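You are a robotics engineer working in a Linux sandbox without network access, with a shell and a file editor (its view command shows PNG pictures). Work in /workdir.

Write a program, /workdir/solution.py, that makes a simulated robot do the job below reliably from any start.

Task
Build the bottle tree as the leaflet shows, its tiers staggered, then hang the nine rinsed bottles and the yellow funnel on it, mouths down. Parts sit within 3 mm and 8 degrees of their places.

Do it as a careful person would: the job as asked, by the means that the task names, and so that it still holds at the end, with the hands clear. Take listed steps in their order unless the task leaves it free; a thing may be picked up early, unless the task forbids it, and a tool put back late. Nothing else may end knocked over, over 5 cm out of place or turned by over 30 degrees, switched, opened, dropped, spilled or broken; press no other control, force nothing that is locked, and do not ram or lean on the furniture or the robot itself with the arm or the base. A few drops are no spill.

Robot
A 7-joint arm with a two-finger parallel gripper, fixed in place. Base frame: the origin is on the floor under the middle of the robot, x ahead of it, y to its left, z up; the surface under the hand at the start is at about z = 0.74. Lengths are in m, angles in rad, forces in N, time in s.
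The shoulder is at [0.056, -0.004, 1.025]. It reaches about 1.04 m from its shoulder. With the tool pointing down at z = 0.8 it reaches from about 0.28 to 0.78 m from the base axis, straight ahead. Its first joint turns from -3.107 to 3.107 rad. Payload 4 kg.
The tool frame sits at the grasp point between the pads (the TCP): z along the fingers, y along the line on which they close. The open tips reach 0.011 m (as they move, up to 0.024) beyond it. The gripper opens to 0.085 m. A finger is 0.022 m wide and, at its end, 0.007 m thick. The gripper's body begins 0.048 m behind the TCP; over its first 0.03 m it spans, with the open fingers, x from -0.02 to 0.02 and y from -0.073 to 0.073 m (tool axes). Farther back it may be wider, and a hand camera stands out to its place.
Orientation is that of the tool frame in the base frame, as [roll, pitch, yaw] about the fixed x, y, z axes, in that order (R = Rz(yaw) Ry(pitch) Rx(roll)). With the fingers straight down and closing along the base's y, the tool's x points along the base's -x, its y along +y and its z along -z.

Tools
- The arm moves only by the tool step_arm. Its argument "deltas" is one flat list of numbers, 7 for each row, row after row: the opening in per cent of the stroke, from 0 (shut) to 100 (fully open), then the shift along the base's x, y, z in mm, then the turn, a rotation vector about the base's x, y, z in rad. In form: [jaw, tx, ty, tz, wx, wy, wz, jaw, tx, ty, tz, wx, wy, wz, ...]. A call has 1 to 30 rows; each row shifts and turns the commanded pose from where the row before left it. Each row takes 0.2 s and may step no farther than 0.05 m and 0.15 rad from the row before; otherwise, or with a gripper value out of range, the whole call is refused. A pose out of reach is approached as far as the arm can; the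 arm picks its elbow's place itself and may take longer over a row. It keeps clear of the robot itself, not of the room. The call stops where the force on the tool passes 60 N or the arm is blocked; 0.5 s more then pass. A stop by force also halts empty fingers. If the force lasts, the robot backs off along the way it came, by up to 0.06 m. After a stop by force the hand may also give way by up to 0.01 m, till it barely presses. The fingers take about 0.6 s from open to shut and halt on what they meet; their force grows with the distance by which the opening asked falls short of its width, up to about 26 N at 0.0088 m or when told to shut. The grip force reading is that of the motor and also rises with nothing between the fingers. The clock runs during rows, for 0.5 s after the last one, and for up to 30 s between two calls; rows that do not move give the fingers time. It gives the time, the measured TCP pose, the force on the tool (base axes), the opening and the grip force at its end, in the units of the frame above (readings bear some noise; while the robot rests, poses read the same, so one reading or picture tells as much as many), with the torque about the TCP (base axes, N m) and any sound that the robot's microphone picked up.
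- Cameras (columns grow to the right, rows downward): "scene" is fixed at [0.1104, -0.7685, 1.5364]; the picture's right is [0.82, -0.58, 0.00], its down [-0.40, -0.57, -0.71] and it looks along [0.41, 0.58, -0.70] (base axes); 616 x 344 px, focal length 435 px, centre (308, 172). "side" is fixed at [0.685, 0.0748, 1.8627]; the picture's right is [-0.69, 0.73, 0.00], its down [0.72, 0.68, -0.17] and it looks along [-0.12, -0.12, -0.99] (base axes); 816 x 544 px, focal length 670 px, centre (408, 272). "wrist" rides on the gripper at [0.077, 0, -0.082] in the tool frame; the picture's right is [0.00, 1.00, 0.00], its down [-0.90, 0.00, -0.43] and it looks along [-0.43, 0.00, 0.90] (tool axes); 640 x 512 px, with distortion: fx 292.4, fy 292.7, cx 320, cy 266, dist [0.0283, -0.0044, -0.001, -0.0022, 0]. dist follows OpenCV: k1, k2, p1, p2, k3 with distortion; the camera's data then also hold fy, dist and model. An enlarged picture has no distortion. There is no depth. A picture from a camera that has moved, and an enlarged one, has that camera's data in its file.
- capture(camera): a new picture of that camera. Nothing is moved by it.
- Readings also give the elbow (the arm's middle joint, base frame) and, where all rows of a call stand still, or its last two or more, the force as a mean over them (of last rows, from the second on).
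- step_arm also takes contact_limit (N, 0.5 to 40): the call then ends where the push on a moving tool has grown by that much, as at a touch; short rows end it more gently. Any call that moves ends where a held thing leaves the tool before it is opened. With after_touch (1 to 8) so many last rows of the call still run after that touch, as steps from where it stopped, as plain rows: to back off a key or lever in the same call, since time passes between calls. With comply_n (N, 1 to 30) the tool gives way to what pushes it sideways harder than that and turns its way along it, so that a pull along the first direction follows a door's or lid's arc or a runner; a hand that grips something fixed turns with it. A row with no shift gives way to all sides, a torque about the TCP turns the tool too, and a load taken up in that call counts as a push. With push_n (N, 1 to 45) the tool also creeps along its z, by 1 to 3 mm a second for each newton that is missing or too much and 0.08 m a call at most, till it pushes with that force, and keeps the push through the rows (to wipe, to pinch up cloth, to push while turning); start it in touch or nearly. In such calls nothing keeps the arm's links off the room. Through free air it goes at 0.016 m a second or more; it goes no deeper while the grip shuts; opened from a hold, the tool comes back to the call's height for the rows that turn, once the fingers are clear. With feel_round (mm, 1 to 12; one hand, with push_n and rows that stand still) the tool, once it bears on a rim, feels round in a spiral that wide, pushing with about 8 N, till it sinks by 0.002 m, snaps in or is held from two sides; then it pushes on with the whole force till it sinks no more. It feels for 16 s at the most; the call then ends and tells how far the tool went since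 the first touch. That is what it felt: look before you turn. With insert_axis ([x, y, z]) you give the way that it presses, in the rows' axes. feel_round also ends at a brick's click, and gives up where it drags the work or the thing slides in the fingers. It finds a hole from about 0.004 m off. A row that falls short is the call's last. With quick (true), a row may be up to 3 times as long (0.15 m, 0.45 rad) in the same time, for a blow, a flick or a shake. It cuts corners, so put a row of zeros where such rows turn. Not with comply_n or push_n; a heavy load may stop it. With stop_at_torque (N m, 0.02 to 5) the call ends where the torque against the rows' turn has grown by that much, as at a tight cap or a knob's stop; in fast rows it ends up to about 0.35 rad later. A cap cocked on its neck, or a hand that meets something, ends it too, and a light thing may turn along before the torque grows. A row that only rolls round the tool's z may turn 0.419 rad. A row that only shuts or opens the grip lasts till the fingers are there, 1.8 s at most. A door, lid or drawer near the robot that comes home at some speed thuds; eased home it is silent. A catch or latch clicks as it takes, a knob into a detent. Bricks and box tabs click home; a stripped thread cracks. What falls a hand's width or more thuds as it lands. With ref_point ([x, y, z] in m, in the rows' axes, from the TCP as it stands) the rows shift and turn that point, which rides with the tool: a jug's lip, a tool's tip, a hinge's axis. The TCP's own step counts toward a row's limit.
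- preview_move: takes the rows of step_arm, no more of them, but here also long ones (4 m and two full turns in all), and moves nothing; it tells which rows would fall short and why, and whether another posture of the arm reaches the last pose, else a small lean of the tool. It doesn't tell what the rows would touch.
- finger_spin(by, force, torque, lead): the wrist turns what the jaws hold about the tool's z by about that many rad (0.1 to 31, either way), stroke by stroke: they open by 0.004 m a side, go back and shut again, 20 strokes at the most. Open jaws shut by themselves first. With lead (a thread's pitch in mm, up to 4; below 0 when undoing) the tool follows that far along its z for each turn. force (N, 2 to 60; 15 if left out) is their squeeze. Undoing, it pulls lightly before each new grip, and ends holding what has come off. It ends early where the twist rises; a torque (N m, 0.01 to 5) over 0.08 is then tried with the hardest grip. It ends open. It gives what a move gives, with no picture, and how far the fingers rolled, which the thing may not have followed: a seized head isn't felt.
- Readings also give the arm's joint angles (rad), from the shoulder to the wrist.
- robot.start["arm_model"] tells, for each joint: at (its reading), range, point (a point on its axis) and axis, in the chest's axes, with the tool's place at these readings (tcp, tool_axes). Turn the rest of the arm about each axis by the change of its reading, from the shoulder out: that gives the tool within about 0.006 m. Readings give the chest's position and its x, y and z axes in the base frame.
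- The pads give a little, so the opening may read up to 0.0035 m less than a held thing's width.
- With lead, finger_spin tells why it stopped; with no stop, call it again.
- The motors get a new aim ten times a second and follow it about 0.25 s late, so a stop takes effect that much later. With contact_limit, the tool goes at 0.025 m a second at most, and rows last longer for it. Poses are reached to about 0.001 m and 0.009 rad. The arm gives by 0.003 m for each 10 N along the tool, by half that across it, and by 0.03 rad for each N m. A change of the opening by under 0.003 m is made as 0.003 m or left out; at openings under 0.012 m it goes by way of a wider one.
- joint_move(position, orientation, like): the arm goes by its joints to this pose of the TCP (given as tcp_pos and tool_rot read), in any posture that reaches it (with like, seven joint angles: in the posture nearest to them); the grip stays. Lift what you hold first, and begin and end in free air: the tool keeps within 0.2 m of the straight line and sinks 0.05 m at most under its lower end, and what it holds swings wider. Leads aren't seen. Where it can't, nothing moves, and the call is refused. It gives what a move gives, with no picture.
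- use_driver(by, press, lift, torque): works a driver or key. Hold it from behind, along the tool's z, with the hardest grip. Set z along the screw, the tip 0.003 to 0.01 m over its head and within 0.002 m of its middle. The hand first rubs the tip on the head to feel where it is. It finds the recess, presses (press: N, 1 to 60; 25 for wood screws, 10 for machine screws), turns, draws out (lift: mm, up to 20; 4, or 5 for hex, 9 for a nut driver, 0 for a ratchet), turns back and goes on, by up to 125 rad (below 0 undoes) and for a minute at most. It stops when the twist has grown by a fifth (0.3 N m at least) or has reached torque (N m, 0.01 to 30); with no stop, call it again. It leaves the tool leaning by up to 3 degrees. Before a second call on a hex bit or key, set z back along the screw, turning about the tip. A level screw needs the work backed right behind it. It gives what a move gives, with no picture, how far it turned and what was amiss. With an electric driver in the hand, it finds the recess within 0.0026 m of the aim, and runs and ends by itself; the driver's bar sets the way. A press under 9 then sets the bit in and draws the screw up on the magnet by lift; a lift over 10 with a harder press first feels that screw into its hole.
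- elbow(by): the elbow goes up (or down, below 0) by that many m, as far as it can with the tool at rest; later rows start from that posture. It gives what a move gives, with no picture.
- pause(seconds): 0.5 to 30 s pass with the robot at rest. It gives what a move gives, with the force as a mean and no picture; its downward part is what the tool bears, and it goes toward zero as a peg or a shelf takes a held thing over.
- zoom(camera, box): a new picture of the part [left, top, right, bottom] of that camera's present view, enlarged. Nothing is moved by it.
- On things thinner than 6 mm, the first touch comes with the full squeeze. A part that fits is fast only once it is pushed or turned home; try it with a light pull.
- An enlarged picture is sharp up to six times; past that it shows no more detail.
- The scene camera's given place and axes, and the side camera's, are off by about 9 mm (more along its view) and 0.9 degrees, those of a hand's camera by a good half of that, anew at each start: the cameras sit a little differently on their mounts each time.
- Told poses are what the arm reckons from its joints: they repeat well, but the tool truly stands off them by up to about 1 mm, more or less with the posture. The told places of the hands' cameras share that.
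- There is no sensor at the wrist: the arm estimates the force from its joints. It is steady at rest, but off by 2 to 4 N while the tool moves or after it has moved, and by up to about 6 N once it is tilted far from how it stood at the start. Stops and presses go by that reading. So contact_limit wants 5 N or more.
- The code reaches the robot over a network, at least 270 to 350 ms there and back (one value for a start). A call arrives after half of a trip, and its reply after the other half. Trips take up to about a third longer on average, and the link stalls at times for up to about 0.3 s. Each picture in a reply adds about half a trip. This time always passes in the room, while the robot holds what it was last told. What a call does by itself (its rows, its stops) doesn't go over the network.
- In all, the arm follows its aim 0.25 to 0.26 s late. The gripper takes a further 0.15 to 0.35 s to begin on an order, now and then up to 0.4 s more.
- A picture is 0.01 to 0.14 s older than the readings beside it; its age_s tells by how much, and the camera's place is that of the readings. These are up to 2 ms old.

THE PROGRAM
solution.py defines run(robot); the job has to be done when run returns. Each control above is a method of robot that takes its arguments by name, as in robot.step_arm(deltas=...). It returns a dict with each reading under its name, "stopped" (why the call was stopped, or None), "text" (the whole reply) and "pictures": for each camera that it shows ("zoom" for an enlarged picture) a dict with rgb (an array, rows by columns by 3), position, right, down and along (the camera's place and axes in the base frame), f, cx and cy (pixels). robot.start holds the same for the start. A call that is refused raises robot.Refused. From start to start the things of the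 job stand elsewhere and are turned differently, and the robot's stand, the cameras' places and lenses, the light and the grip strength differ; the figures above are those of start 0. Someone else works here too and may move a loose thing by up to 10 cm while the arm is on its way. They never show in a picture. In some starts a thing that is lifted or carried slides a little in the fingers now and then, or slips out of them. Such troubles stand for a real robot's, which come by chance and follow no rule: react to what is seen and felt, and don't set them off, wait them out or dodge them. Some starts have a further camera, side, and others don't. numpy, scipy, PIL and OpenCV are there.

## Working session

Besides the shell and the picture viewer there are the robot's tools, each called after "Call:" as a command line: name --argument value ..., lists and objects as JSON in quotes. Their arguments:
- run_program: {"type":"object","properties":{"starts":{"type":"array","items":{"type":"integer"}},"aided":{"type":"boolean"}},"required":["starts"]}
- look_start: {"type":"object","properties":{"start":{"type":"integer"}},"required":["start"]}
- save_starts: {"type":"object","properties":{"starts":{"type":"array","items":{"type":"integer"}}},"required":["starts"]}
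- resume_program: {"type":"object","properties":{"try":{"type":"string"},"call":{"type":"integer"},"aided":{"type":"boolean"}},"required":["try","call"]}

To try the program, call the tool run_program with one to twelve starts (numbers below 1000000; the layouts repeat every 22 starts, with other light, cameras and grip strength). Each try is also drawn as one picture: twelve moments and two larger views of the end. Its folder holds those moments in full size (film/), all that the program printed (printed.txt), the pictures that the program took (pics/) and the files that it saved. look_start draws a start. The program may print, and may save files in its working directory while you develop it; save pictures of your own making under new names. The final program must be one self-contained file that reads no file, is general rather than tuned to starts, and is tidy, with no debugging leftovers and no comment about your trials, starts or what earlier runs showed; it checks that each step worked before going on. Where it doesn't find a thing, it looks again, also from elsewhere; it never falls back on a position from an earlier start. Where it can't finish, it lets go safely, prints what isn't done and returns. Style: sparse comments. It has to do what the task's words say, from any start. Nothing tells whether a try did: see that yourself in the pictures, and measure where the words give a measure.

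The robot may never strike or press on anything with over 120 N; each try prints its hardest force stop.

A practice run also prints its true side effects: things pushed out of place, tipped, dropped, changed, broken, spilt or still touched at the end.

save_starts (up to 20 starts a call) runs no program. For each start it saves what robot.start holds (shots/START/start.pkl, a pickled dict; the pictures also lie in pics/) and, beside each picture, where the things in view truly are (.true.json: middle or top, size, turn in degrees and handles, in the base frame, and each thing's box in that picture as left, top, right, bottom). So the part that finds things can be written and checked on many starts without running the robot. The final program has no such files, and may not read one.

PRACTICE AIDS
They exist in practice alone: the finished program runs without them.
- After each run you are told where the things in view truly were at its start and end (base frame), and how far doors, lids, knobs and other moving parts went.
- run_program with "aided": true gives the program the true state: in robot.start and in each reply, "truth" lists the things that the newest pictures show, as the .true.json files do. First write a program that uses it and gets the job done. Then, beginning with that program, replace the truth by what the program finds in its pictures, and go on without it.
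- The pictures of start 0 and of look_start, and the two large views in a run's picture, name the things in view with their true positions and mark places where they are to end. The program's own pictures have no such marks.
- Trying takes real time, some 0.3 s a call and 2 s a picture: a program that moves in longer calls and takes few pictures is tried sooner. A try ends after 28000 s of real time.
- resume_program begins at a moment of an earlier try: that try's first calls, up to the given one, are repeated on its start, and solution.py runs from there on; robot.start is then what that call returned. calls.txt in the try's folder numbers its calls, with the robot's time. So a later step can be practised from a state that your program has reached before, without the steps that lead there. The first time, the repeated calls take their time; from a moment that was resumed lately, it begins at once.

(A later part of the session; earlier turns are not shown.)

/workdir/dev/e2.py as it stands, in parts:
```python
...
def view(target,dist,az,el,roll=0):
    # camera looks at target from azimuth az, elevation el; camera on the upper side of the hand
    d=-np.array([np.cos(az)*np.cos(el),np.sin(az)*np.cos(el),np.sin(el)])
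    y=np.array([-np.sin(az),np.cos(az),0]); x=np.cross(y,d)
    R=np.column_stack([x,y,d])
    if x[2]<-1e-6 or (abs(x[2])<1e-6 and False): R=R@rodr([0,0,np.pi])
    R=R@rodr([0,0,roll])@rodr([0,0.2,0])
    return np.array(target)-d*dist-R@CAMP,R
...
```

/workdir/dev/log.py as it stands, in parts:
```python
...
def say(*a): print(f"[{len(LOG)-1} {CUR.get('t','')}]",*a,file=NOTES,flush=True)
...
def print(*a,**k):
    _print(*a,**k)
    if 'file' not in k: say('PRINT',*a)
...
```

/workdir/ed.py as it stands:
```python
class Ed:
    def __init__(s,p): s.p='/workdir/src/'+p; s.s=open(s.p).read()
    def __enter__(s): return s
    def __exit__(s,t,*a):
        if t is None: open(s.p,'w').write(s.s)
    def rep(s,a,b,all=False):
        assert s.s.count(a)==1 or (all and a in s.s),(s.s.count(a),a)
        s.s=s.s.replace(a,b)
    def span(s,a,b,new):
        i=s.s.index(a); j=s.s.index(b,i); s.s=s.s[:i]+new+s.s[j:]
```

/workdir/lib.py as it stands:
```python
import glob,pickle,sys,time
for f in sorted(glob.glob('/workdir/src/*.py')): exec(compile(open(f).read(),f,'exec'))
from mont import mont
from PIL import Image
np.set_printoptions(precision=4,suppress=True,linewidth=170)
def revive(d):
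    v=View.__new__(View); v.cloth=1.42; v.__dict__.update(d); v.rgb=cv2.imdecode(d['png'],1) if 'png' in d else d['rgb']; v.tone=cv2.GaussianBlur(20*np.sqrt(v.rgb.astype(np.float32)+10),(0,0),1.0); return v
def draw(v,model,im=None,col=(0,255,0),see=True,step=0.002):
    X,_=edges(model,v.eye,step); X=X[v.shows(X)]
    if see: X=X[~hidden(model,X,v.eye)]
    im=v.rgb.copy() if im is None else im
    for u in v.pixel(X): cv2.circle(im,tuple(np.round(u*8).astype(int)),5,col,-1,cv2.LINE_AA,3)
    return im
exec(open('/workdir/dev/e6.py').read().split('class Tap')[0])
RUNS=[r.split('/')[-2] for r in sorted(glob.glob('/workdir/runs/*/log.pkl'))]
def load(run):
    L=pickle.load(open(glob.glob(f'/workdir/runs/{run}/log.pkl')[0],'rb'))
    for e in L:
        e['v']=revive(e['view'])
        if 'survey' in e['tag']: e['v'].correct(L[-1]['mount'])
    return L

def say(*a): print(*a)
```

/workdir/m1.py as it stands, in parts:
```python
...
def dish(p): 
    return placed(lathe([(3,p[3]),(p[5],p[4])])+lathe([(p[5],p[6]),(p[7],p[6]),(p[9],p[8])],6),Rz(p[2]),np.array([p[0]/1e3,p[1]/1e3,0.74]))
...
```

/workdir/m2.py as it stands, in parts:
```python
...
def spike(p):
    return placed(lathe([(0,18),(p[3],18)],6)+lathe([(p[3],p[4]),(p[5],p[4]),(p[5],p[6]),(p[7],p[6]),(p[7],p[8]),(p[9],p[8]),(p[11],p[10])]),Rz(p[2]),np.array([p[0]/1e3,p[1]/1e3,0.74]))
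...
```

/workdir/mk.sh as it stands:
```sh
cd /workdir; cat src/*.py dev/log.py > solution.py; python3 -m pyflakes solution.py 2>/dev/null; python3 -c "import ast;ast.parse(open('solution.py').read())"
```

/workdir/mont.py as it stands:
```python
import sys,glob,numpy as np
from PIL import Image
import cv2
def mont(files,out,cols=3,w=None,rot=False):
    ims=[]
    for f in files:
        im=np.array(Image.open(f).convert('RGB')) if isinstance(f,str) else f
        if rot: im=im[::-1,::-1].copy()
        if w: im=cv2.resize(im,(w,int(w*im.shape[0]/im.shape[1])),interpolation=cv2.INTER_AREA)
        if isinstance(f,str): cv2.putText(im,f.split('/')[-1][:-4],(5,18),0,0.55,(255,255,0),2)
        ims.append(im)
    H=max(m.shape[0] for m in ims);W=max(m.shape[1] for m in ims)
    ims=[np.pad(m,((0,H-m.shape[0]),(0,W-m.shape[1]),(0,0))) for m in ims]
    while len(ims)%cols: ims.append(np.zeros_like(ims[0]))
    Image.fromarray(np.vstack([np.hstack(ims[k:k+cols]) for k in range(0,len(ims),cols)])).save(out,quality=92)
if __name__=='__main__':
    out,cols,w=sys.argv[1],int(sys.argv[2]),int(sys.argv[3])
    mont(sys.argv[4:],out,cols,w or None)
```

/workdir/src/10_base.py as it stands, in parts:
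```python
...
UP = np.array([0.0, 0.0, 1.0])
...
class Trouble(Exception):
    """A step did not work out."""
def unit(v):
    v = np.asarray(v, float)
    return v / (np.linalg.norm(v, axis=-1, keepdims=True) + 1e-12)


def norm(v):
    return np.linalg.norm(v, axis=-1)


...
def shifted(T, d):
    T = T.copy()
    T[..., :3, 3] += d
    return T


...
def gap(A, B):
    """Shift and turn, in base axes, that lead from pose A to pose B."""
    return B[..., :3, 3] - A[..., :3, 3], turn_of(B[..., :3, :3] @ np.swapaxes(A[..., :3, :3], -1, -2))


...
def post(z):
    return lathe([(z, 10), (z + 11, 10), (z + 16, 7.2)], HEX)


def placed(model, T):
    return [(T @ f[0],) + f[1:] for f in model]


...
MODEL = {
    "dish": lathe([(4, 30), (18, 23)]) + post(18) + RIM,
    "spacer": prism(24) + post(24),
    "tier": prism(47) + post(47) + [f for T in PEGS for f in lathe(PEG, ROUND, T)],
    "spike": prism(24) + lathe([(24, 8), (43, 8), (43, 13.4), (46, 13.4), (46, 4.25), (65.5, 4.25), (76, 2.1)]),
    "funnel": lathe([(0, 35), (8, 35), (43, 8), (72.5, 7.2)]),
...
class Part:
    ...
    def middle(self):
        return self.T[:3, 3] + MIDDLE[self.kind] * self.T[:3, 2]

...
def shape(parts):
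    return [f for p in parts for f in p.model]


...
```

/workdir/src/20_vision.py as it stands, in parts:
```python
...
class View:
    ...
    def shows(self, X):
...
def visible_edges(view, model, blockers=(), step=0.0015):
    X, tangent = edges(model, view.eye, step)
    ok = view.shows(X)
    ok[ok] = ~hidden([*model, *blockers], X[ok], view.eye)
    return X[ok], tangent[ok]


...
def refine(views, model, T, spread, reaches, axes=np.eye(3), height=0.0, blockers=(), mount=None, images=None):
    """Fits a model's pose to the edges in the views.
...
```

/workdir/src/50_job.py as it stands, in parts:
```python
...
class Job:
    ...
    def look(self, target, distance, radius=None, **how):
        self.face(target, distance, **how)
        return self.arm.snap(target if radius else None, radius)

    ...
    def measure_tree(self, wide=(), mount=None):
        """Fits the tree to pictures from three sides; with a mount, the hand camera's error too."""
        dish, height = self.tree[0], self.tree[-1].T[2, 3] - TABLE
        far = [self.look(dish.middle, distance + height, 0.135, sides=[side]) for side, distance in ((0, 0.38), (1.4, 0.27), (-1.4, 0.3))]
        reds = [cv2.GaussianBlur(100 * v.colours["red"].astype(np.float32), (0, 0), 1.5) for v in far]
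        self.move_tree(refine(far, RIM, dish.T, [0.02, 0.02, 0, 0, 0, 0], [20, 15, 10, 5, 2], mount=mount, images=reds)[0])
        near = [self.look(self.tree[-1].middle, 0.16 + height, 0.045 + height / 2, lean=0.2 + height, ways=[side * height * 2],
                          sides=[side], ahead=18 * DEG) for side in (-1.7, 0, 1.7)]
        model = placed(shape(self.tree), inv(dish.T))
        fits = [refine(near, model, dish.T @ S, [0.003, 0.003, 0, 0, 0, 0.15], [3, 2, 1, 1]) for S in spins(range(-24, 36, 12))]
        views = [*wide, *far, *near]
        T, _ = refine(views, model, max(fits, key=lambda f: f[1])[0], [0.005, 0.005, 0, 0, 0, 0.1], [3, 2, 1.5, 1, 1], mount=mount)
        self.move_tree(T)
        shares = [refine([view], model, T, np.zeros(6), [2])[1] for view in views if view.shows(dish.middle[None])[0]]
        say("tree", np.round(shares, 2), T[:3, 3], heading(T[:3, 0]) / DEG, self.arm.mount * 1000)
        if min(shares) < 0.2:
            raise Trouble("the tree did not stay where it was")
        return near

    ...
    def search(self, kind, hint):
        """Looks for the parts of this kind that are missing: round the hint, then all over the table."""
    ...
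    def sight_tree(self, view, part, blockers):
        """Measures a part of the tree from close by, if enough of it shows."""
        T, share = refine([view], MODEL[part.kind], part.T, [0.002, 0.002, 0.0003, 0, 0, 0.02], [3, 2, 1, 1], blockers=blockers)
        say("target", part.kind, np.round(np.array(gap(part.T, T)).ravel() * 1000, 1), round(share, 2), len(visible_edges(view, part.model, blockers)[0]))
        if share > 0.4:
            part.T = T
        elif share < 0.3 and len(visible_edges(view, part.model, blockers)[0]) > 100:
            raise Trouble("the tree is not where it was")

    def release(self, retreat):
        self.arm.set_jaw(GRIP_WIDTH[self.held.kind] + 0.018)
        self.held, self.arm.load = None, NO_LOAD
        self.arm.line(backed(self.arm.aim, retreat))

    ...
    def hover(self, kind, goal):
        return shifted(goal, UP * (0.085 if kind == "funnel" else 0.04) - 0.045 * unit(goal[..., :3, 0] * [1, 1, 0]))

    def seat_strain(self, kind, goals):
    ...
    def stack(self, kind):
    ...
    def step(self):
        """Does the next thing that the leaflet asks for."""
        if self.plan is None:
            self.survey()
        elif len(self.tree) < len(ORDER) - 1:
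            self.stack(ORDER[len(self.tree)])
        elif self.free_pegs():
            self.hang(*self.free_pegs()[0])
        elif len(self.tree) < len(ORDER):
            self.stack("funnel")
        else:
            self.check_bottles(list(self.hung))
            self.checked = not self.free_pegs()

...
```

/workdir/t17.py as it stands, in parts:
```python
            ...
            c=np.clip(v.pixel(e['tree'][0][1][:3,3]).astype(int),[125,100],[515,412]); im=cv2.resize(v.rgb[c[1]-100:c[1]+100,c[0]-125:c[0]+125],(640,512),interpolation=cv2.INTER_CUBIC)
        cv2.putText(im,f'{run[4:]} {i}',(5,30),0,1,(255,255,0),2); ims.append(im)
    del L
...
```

View /workdir/pics/a.jpg

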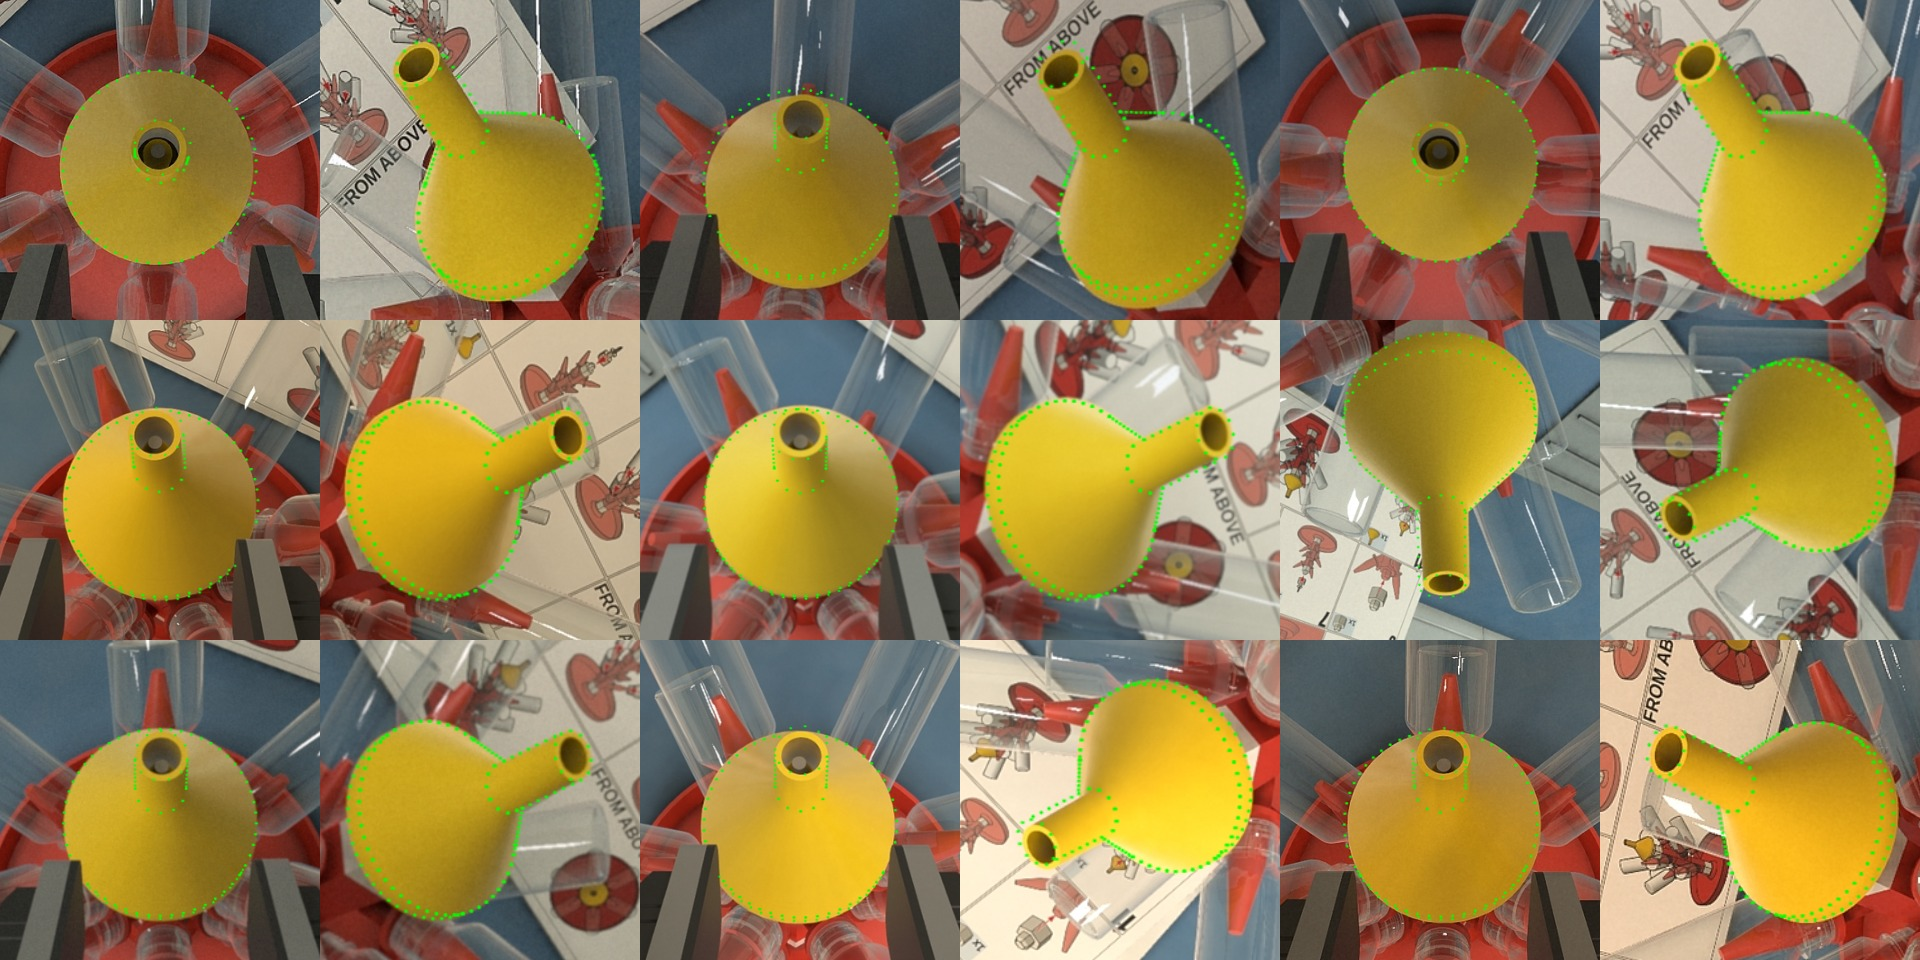

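```bash
cd /workdir && tail -22 runs/015_start24/notes.txt | cut -c1-200; grep -h "target spike" runs/01[35]*/notes.txt; cat > t23.py <<'EOF'
exec(open('lib.py').read())
L=pickle.load(open(f'runs/015_start24/log.pkl','rb'))
ims=[]
for i,e in list(enumerate(L))[-4:]:
    print(i,e['tag'],[np.round(T[:3,3],4) for k,T in e['tree'][4:]])
    v=revive(e['view']); ims.append(draw(v,shape(Part(k,T) for k,T in e['tree'][4:]),step=0.002))
print([t for t in L[-1]['truth'] if 'spike' in t['name']])
mont(ims[1:3],'pics/a.jpg',2,640)
EOF
python3 t23.py
```

```text
[116 None] sight bottle 1.9 0.41
[117 None] sight bottle 0.4 0.47
[117 706.6] grip 0.0376
[117 708.0] hang 4 1 roll 165 cost 0.0 tilt 65
[118 None] target tier [-0.9 -1.1 -0.  -0.  -0.   1.1] 0.76 105
[119 None] held bottle [-0.   0.3 -0.   0.  -0.  -0. ] 0.47
[119 724.8] on 2.7 [0.7 2.  1.2] 
[120 None] hung 1.0 0.43
[120 None] plan funnel 0.8
[121 None] sight funnel 1.3 0.48
[122 None] sight funnel 2.5 0.56
[122 740.8] grip 0.016
[123 None] held funnel [ 0.9 -0.1 -1.8 -0.6  0.7 -0.6] 0.78
[123 None] target spike [ 0.4 -1.5  0.   0.  -0.   0.1] 0.52 64
[123 754.7] seat [0.2 0.6 1.4] [ 0.6 -1.2  2.3] stopped in row 15: the force on the tool changed b
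[124 None] after [-3.9  1.5  4.1  1.4  7.8 -0. ] 0.69
[125 None] tier [ 0.2  2.7  0.   0.  -0.  -3.2] 0.46
[125 None] tier [ 0.3  0.8  0.   0.   0.  -1.8] 0.45
[125 None] tier [-0.9  1.4  0.   0.  -0.  14.2] 0.56
[125 None] check {(2, 0): (np.float64(0.61), 4), (2, 2): (np.float64(0.53), 2), (2, 1): (np.float64(0.6), 6), (3, 2): (np.float64(0.65), 2), (3, 0): (np.float64(0.59), 4), (3, 1): (np.float64(0.63), 3
[125 None] PRINT The tree is built; the nine bottles and the funnel hang on it.
[125 None] PRINT time None cpu 64
[94 None] target spike [ 0.8  1.3 -0.  -0.  -0.  -5.8] 0.95
[91 None] target spike [  0.9   0.1   0.   -0.   -0.  -31.3] 0.9
[127 None] target spike [-1.1  1.3 -0.   0.   0.  -5.6] 0.8
[91 None] target spike [-2.5  0.   0.   0.  -0.  19.1] 0.79
[96 None] target spike [ 0.1 -0.6  0.   0.  -0.   0. ] 0.88
[111 None] target spike [-0.4 -0.3 -0.   0.   0.   7.4] 0.67
[100 None] target spike [ -1.4   0.2  -0.   -0.    0.  -24.6] 0.8 190
[123 None] target spike [ 0.4 -1.5  0.   0.  -0.   0.1] 0.52 64
[105 None] target spike [-2.9  0.3  0.  -0.  -0.   5.2] 0.83 243
[101 None] target spike [-1.4  0.   0.   0.  -0.  13.2] 0.87 173
[100 None] target spike [-2.   0.5 -0.   0.   0.   9. ] 0.83 196
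[101 None] target spike [-0.6  0.4 -0.  -0.   0.  -2.9] 0.66 69
[100 None] target spike [ 0.6  1.1  0.  -0.   0.  -1.3] 0.81 77
[100 None] target spike [-1.6 -0.3 -0.  -0.  -0.  -1.9] 0.82 121
[111 None] target spike [-1.6 -1.2  0.   0.  -0.  -1.9] 0.87 178
[109 None] target spike [ -1.2   0.8  -0.   -0.   -0.  -13.6] 0.91 185
122 sight grasp fetch stack [array([ 0.5958, -0.0764,  0.8766]), array([ 0.5982, -0.0759,  0.9238]), array([ 0.5985, -0.0759,  0.9478])]
123 stack [array([ 0.5958, -0.0764,  0.8766]), array([ 0.5982, -0.0759,  0.9238]), array([ 0.5985, -0.0759,  0.9478])]
124 check_top stack [array([ 0.5958, -0.0764,  0.8766]), array([ 0.5982, -0.0759,  0.9238]), array([ 0.5989, -0.0774,  0.9478]), array([ 0.5989, -0.0774,  0.9588])]
125 look sight_tiers check_bottles [array([ 0.5958, -0.0764,  0.8766]), array([ 0.5982, -0.0759,  0.9238]), array([ 0.5989, -0.0774,  0.9478]), array([ 0.595 , -0.0759,  0.9588])]
[{'name': 'top spike', 'centre': [0.596, -0.075, 0.985], 'size': [0.036, 0.042, 0.076], 'yaw': 21.0, 'tilt': 0, 'foot_top_z': [0.947, 1.023]}]
```

View /workdir/pics/a.jpg

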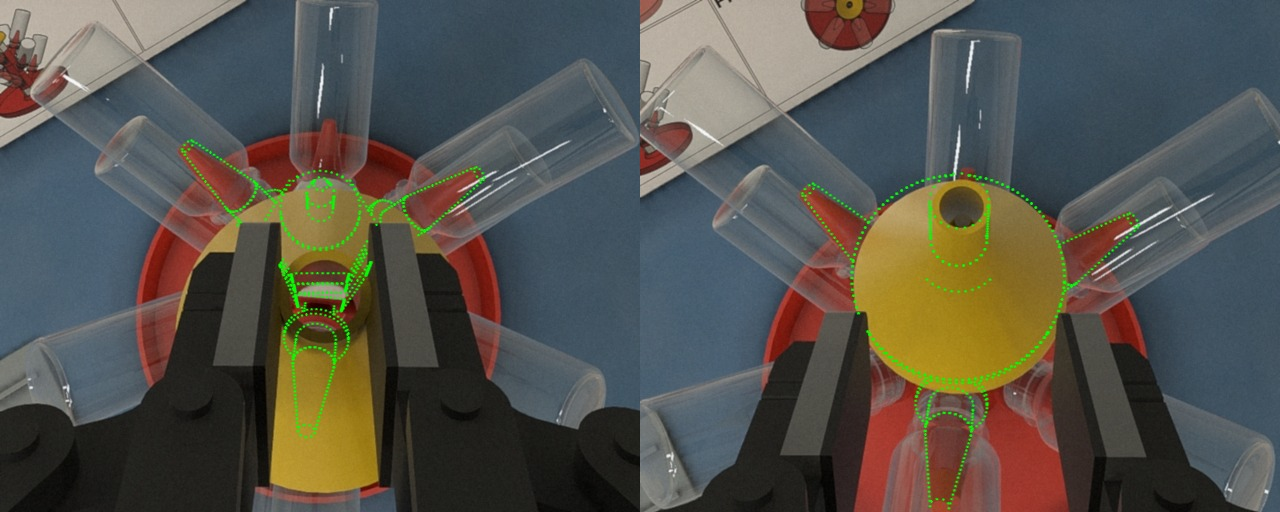

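```bash
cd /workdir && python3 - <<'EOF'
import glob,re,numpy as np,collections
D=collections.defaultdict(list)
for f in glob.glob('runs/015*/notes.txt'):
    hang=False
    for l in open(f):
        if '] hang ' in l: hang=True
        m=re.search(r'target (\w+) \[(.*)\] ([\d.]+) (\d+)',l)
        if m: D[m[1]+('H' if hang and m[1]=='tier' else '')].append([np.linalg.norm(np.array(m[2].split(),float)[:2]),float(m[3]),int(m[4])])
        m=re.search(r'held (\w+) \[(.*)\] ([\d.]+)',l)
        if m: v=np.array(m[2].split(),float); D['held '+m[1]].append([np.linalg.norm(v[:3]),float(m[3]),abs(v[4])])
        m=re.search(r'sight (\w+) ([\d.inf]+) ([\d.-]+)',l)
        if m: D['sight '+m[1]].append([float(m[2]),float(m[3]),0])
for k,v in sorted(D.items()):
    v=np.array(v); print(k.ljust(14),len(v),*[np.round(np.percentile(v[:,c],[0,5,50,95,100]),2) for c in range(3)])
EOF
grep -h -B3 -A14 "PRINT Trying" runs/015_start24/notes.txt | cut -c1-170 | head -60
```

```text
dish           10 [0.1  0.1  0.23 0.45 0.5 ] [0.89 0.89 0.92 0.95 0.95] [437.   437.   439.   446.95 451.  ]
held bottle    90 [0.   0.05 0.97 1.89 2.65] [0.38 0.39 0.47 0.54 0.59] [ 0.  0.  0.  0. 90.]
held funnel    10 [0.28 0.35 0.77 3.14 3.22] [0.58 0.62 0.77 0.91 0.93] [  0.7    1.01   7.05  90.68 139.1 ]
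held spacer    20 [0.55 0.74 0.95 1.53 1.75] [0.77 0.78 0.82 0.85 0.86] [0.   0.1  1.   3.92 4.4 ]
held spike     10 [0.35 0.52 0.9  1.32 1.34] [0.91 0.91 0.94 0.96 0.96] [0.000e+00 5.000e-02 1.250e+00 3.044e+01 5.240e+01]
held tier      30 [0.44 0.68 1.52 1.92 2.61] [0.71 0.72 0.76 0.81 0.81] [0.7  0.89 3.4  5.15 5.2 ]
sight bottle   180 [0.   0.   0.6  1.92 3.5 ] [0.34 0.37 0.44 0.5  0.55] [0. 0. 0. 0. 0.]
sight funnel   20 [0.1  0.1  0.65 1.93 2.5 ] [0.4  0.48 0.7  0.9  0.91] [0. 0. 0. 0. 0.]
sight spacer   44 [ 0.1   0.1   0.3   0.96 12.5 ] [0.   0.74 0.82 0.86 0.87] [0. 0. 0. 0. 0.]
sight spike    20 [0.2  0.2  0.3  0.61 0.7 ] [0.8  0.8  0.84 0.89 0.9 ] [0. 0. 0. 0. 0.]
sight tier     64 [0.  0.1 0.3 0.8 1.6] [0.72 0.73 0.77 0.81 0.82] [0. 0. 0. 0. 0.]
spacer         20 [0.   0.1  0.42 0.81 0.86] [0.76 0.8  0.84 0.91 0.97] [323.   323.   325.   335.05 336.  ]
spike          10 [0.72 0.96 1.5  2.53 2.92] [0.52 0.58 0.82 0.89 0.91] [ 64.    66.25 175.5  221.85 243.  ]
tier           30 [0.14 0.14 0.41 0.75 0.81] [0.76 0.76 0.82 0.86 0.89] [630.   671.05 937.   977.55 980.  ]
tierH          90 [0.2  0.5  1.3  2.94 3.99] [0.3  0.59 0.79 0.97 1.  ] [ 28.   39.6 143.5 312.6 415. ]
[22 None] sight spacer 0.5 0.86
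[22 122.0] grip 0.02
[22 125.3] PRINT !! call 57 stopped in row 6: the held thing left the tool; the commande ['time_s: 125.3', 'tcp_pos: [0.5103, -0.1263, 0.888]', 'width: 0.0']
[22 125.3] PRINT Trying again: stopped in row 6: the held thing left the tool; the commanded pose is now the measured one
[24 None] stock pale [ 0.4648 -0.133   0.74  ] ('spacer', array([ 0.4645, -0.1344,  0.74  ]), 0) 0.8
[25 None] rim [0. 0. 0.] 0.97
[31 None] tree [0.95 0.89 0.95 0.64 0.82 0.22] [ 0.5968 -0.0759  0.74  ] 26.088159152038777 [-1.034   0.2777 -0.3719 -9.014   5.1768 -6.2505]
[31 None] plan spacer 0.04
[32 None] sight spacer 1.0 0.78
[33 None] sight spacer 0.2 0.81
[33 178.0] grip 0.02
[34 None] held spacer [ 0.1  0.5 -0.2 -1.2  0.   0.2] 0.84
[34 None] target dish [-0.3  0.4  0.1 -0.   0.   2.6] 0.91 437
[34 187.1] seat [-0.   0.1 -0.1] [-0.2  0.1  5. ] 
[35 None] after [ 0.1  0.2  0.5 -6.   0.3 -4.5] 0.9
[35 None] plan tier 0.04
[36 None] sight tier 0.8 0.81
[37 None] sight tier 0.4 0.77
[37 202.4] grip 0.02
[37 203.9] PRINT !! call 96 stopped in row 3: the held thing left the tool; the commande ['time_s: 203.9', 'tcp_pos: [0.4829, -0.2624, 0.863]', 'width: 0.0']
[37 203.9] PRINT Trying again: stopped in row 3: the held thing left the tool; the commanded pose is now the measured one
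[39 None] stock red [ 0.4869 -0.2627  0.74  ] ('tier', array([ 0.4837, -0.2599,  0.74  ]), 0) 0.78
[40 None] rim [0. 0. 0.] 0.97
[46 None] tree [0.78 0.85 0.78 0.54 0.83 0.71] [ 0.5965 -0.0761  0.7401] 26.82852050650688 [-1.034   0.2777 -0.3719 -9.014   5.1768 -6.2505]
[46 None] top spacer [-0.4 -0.2  0.5  0.2  5.8 -8.3] 0.7853982300884956
[46 None] plan tier 0.03
[47 None] sight tier 0.7 0.77
[48 None] sight tier 0.8 0.78
[48 263.7] grip 0.02
[49 None] held tier [-0.3 -0.  -0.8  1.9 -4.8 -4.4] 0.74
[49 None] target spacer [-0.3  0.3  0.1 -0.  -0.  -9.1] 0.76 325
[49 272.9] seat [ 0.1 -0.   0.6] [-0.8  0.2  5.5] 
[50 None] after [ 0.4 -0.5  0.7 -7.7 -8.9  3.5] 0.77
[50 None] plan tier 0.05
[51 None] sight tier 0.3 0.75
```

```bash
cd /workdir && grep -h "] tree \[" runs/015*/notes.txt | cut -c1-120; grep -E "held (bottle|funnel|spike)" runs/015*/notes.txt | awk -F'[][]' '{split($4,a," "); if (a[5]>20||a[5]<-20) print}'; cat > t23.py <<'EOF'
exec(open('lib.py').read())
ims=[]
for a in sys.argv[1:]:
    run,ii=a.split(':'); L=pickle.load(open(f'runs/{run}/log.pkl','rb'))
    for i in map(int,ii.split(',')):
        e=L[i]; n=L[min(i+1,len(L)-1)]; v=revive(e['view']); im=draw(v,shape(Part(k,T) for k,T in n['tree']),step=0.003)
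        if e['held']: im=draw(v,placed(MODEL[e['held'][0]],e['T']@e['held'][1]),im,(255,0,255),step=0.003)
        cv2.putText(im,f'{run[4:]} {i}',(5,30),0,1,(255,255,0),2); ims.append(im)
    del L
mont(ims,'pics/a.jpg',3,600)
EOF
python3 t23.py 015_start24:29,30,31
```

```text
[8 None] tree [0.83 0.85 0.87 0.98 0.96 0.98 0.68 0.72 0.69] [ 0.63   -0.1115  0.74  ] 17.952759378288537 [-1.2055  0.77
[8 None] tree [0.85 0.85 0.78 0.95 0.86 0.94 0.63 0.95 0.74] [ 0.5966 -0.0757  0.74  ] 25.826242030091983 [-1.034   0.27
[31 None] tree [0.95 0.89 0.95 0.64 0.82 0.22] [ 0.5968 -0.0759  0.74  ] 26.088159152038777 [-1.034   0.2777 -0.3719 -9.
[46 None] tree [0.78 0.85 0.78 0.54 0.83 0.71] [ 0.5965 -0.0761  0.7401] 26.82852050650688 [-1.034   0.2777 -0.3719 -9.0
[8 None] tree [0.74 0.86 0.84 0.97 0.96 0.94 0.77 0.71 0.69] [ 0.6304 -0.1634  0.74  ] 38.562429668839826 [-8.5643 -0.82
[8 None] tree [0.82 0.85 0.77 0.96 0.96 0.94 0.68 0.76 0.77] [ 0.6495 -0.1608  0.74  ] -19.909152973822607 [ 1.4431 -0.0
[8 None] tree [0.79 0.83 0.8  0.96 0.94 0.97 0.74 0.76 0.67] [ 0.6678 -0.107   0.74  ] 11.026094737965186 [ 3.1959  0.84
[8 None] tree [0.79 0.83 0.75 0.95 0.93 0.93 0.7  0.71 0.77] [0.5389 0.3869 0.74  ] -16.566318287881636 [ 4.0748 -0.7049
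[8 None] tree [0.74 0.78 0.76 0.94 0.94 0.92 0.72 0.74 0.71] [ 0.6637 -0.0673  0.74  ] 8.342859738565874 [ 1.6538 -1.380
[8 None] tree [0.81 0.81 0.8  0.97 0.95 0.96 0.68 0.72 0.72] [ 0.6391 -0.1501  0.74  ] 13.59592012979314 [-0.0997  1.791
[8 None] tree [0.75 0.81 0.73 0.96 0.96 0.94 0.67 0.94 0.77] [ 0.5979 -0.0863  0.74  ] -27.869624569499674 [ -0.7933   4
[42 None] tree [0.75 0.69 0.69 0.66 0.72 0.72] [ 0.5973 -0.0866  0.7403] -27.740692257434716 [ -0.7933   4.4158   4.4115
[8 None] tree [0.72 0.85 0.77 0.9  0.89 0.94 0.01 0.02 0.03] [ 0.5875 -0.0268  0.74  ] -4.45099844369413 [ 3.2966  4.940
[17 None] tree [0.7  0.81 0.81 0.97 0.93 0.96 0.73 0.71 0.74] [ 0.6804 -0.0537  0.74  ] 5.862723883216675 [ 3.2853  4.45
runs/015_start25/notes.txt:[105 None] held funnel [-0.  -0.2 -0.2  3.4 31.5  0.9] 0.67
runs/015_start28/notes.txt:[101 None] held funnel [  2.   -0.6  -2.2  -1.5 -23.1  -1.5] 0.75
runs/015_start31/notes.txt:[42 None] held spike [ 0.7  0.5  0.4  0.7 52.4 -1.5] 0.93
runs/015_start31/notes.txt:[100 None] held funnel [   1.4   -0.1   -2.9    6.4 -139.1   -5.5] 0.58
runs/015_start32/notes.txt:[101 None] held bottle [ -2.3  -0.2   1.3   3.8 -90.   -9.2] 0.41
```

View /workdir/pics/a.jpg

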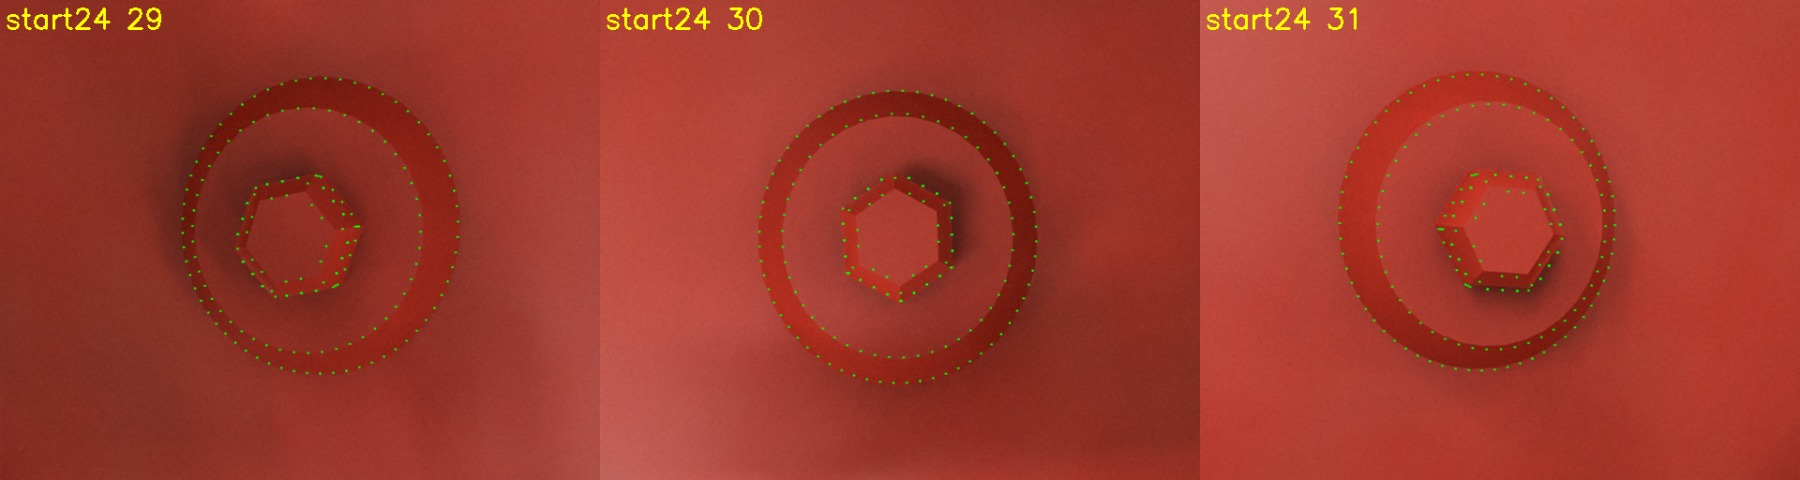

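```bash
cd /workdir && cat > /tmp/e.py <<'EOF'
import sys; sys.path.insert(0,'/workdir')
from ed import Ed
with Ed('50_job.py') as e:
    e.rep("shares = [refine([view], model, T, np.zeros(6), [2])[1] for view in views if view.shows(dish.middle[None])[0]]",
          "shares = [refine([v], model, T, [0.001, 0.001, 0, 0, 0, 0], [2, 1])[1] for v in views if v.shows(dish.middle[None])[0]]")
    e.rep("if min(shares) < 0.2:","if min(shares) < 0.25:")
    e.rep('''        return shifted(goal, UP * (0.085 if kind == "funnel" else 0.04) - 0.045 * unit(goal[..., :3, 0] * [1, 1, 0]))
''','''        """A pose over the seat and aside of it, where the camera sees both the held part and its post."""
        up, aside = (0.085, 0.065) if kind == "funnel" else (0.04, 0.045)
        return shifted(goal, up * UP - aside * unit(goal[..., :3, 0] * [1, 1, 0]))
''')
    e.rep('''            self.stack("funnel")
''','''            spike = self.tree[-1]
            self.sight_tree(self.look(spike.middle, 0.25, 0.06, lean=0.4), spike, [])
            self.stack("funnel")
''')
    e.span("        T, share = refine([view], MODEL[part.kind], part.T, [0.002, 0.002, 0.0003","    def release",'''        T, share = refine([view], MODEL[part.kind], part.T, [0.002, 0.002, 0.0003, 0, 0, 0.02], [3, 2, 1, 1], blockers=blockers)
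        plain = len(visible_edges(view, part.model, blockers)[0]) > 100
        say("target", part.kind, np.round(np.array(gap(part.T, T)).ravel() * 1000, 1), round(share, 2), len(visible_edges(view, part.model, blockers)[0]))
        if share > (0.4 if plain else 0.6):
            part.T = T
        elif share < 0.3 and plain:
            raise Trouble("the tree is not where it was")

''')
EOF
python3 /tmp/e.py && sh mk.sh; grep -h -A1 "] hang " runs/015*/notes.txt | grep target | awk '$(NF-1)<0.62' 
```

```text
[82 None] target tier [  1.5   0.1   0.2  -0.   -0.  -31.6] 0.58 299
[112 None] target tier [ 0.6  0.9 -0.1  0.  -0.  -7.9] 0.48 176
[95 None] target tier [-0.7 -0.1  0.   0.  -0.  -0.2] 0.3 44
[96 None] target tier [-0.2 -1.1 -0.1  0.  -0.   7.2] 0.56 190
[71 None] target tier [ 0.2  0.4 -0.2  0.  -0.   3. ] 0.51 151
[80 None] target tier [  0.    0.2  -0.1   0.   -0.  -10.6] 0.61 119
```

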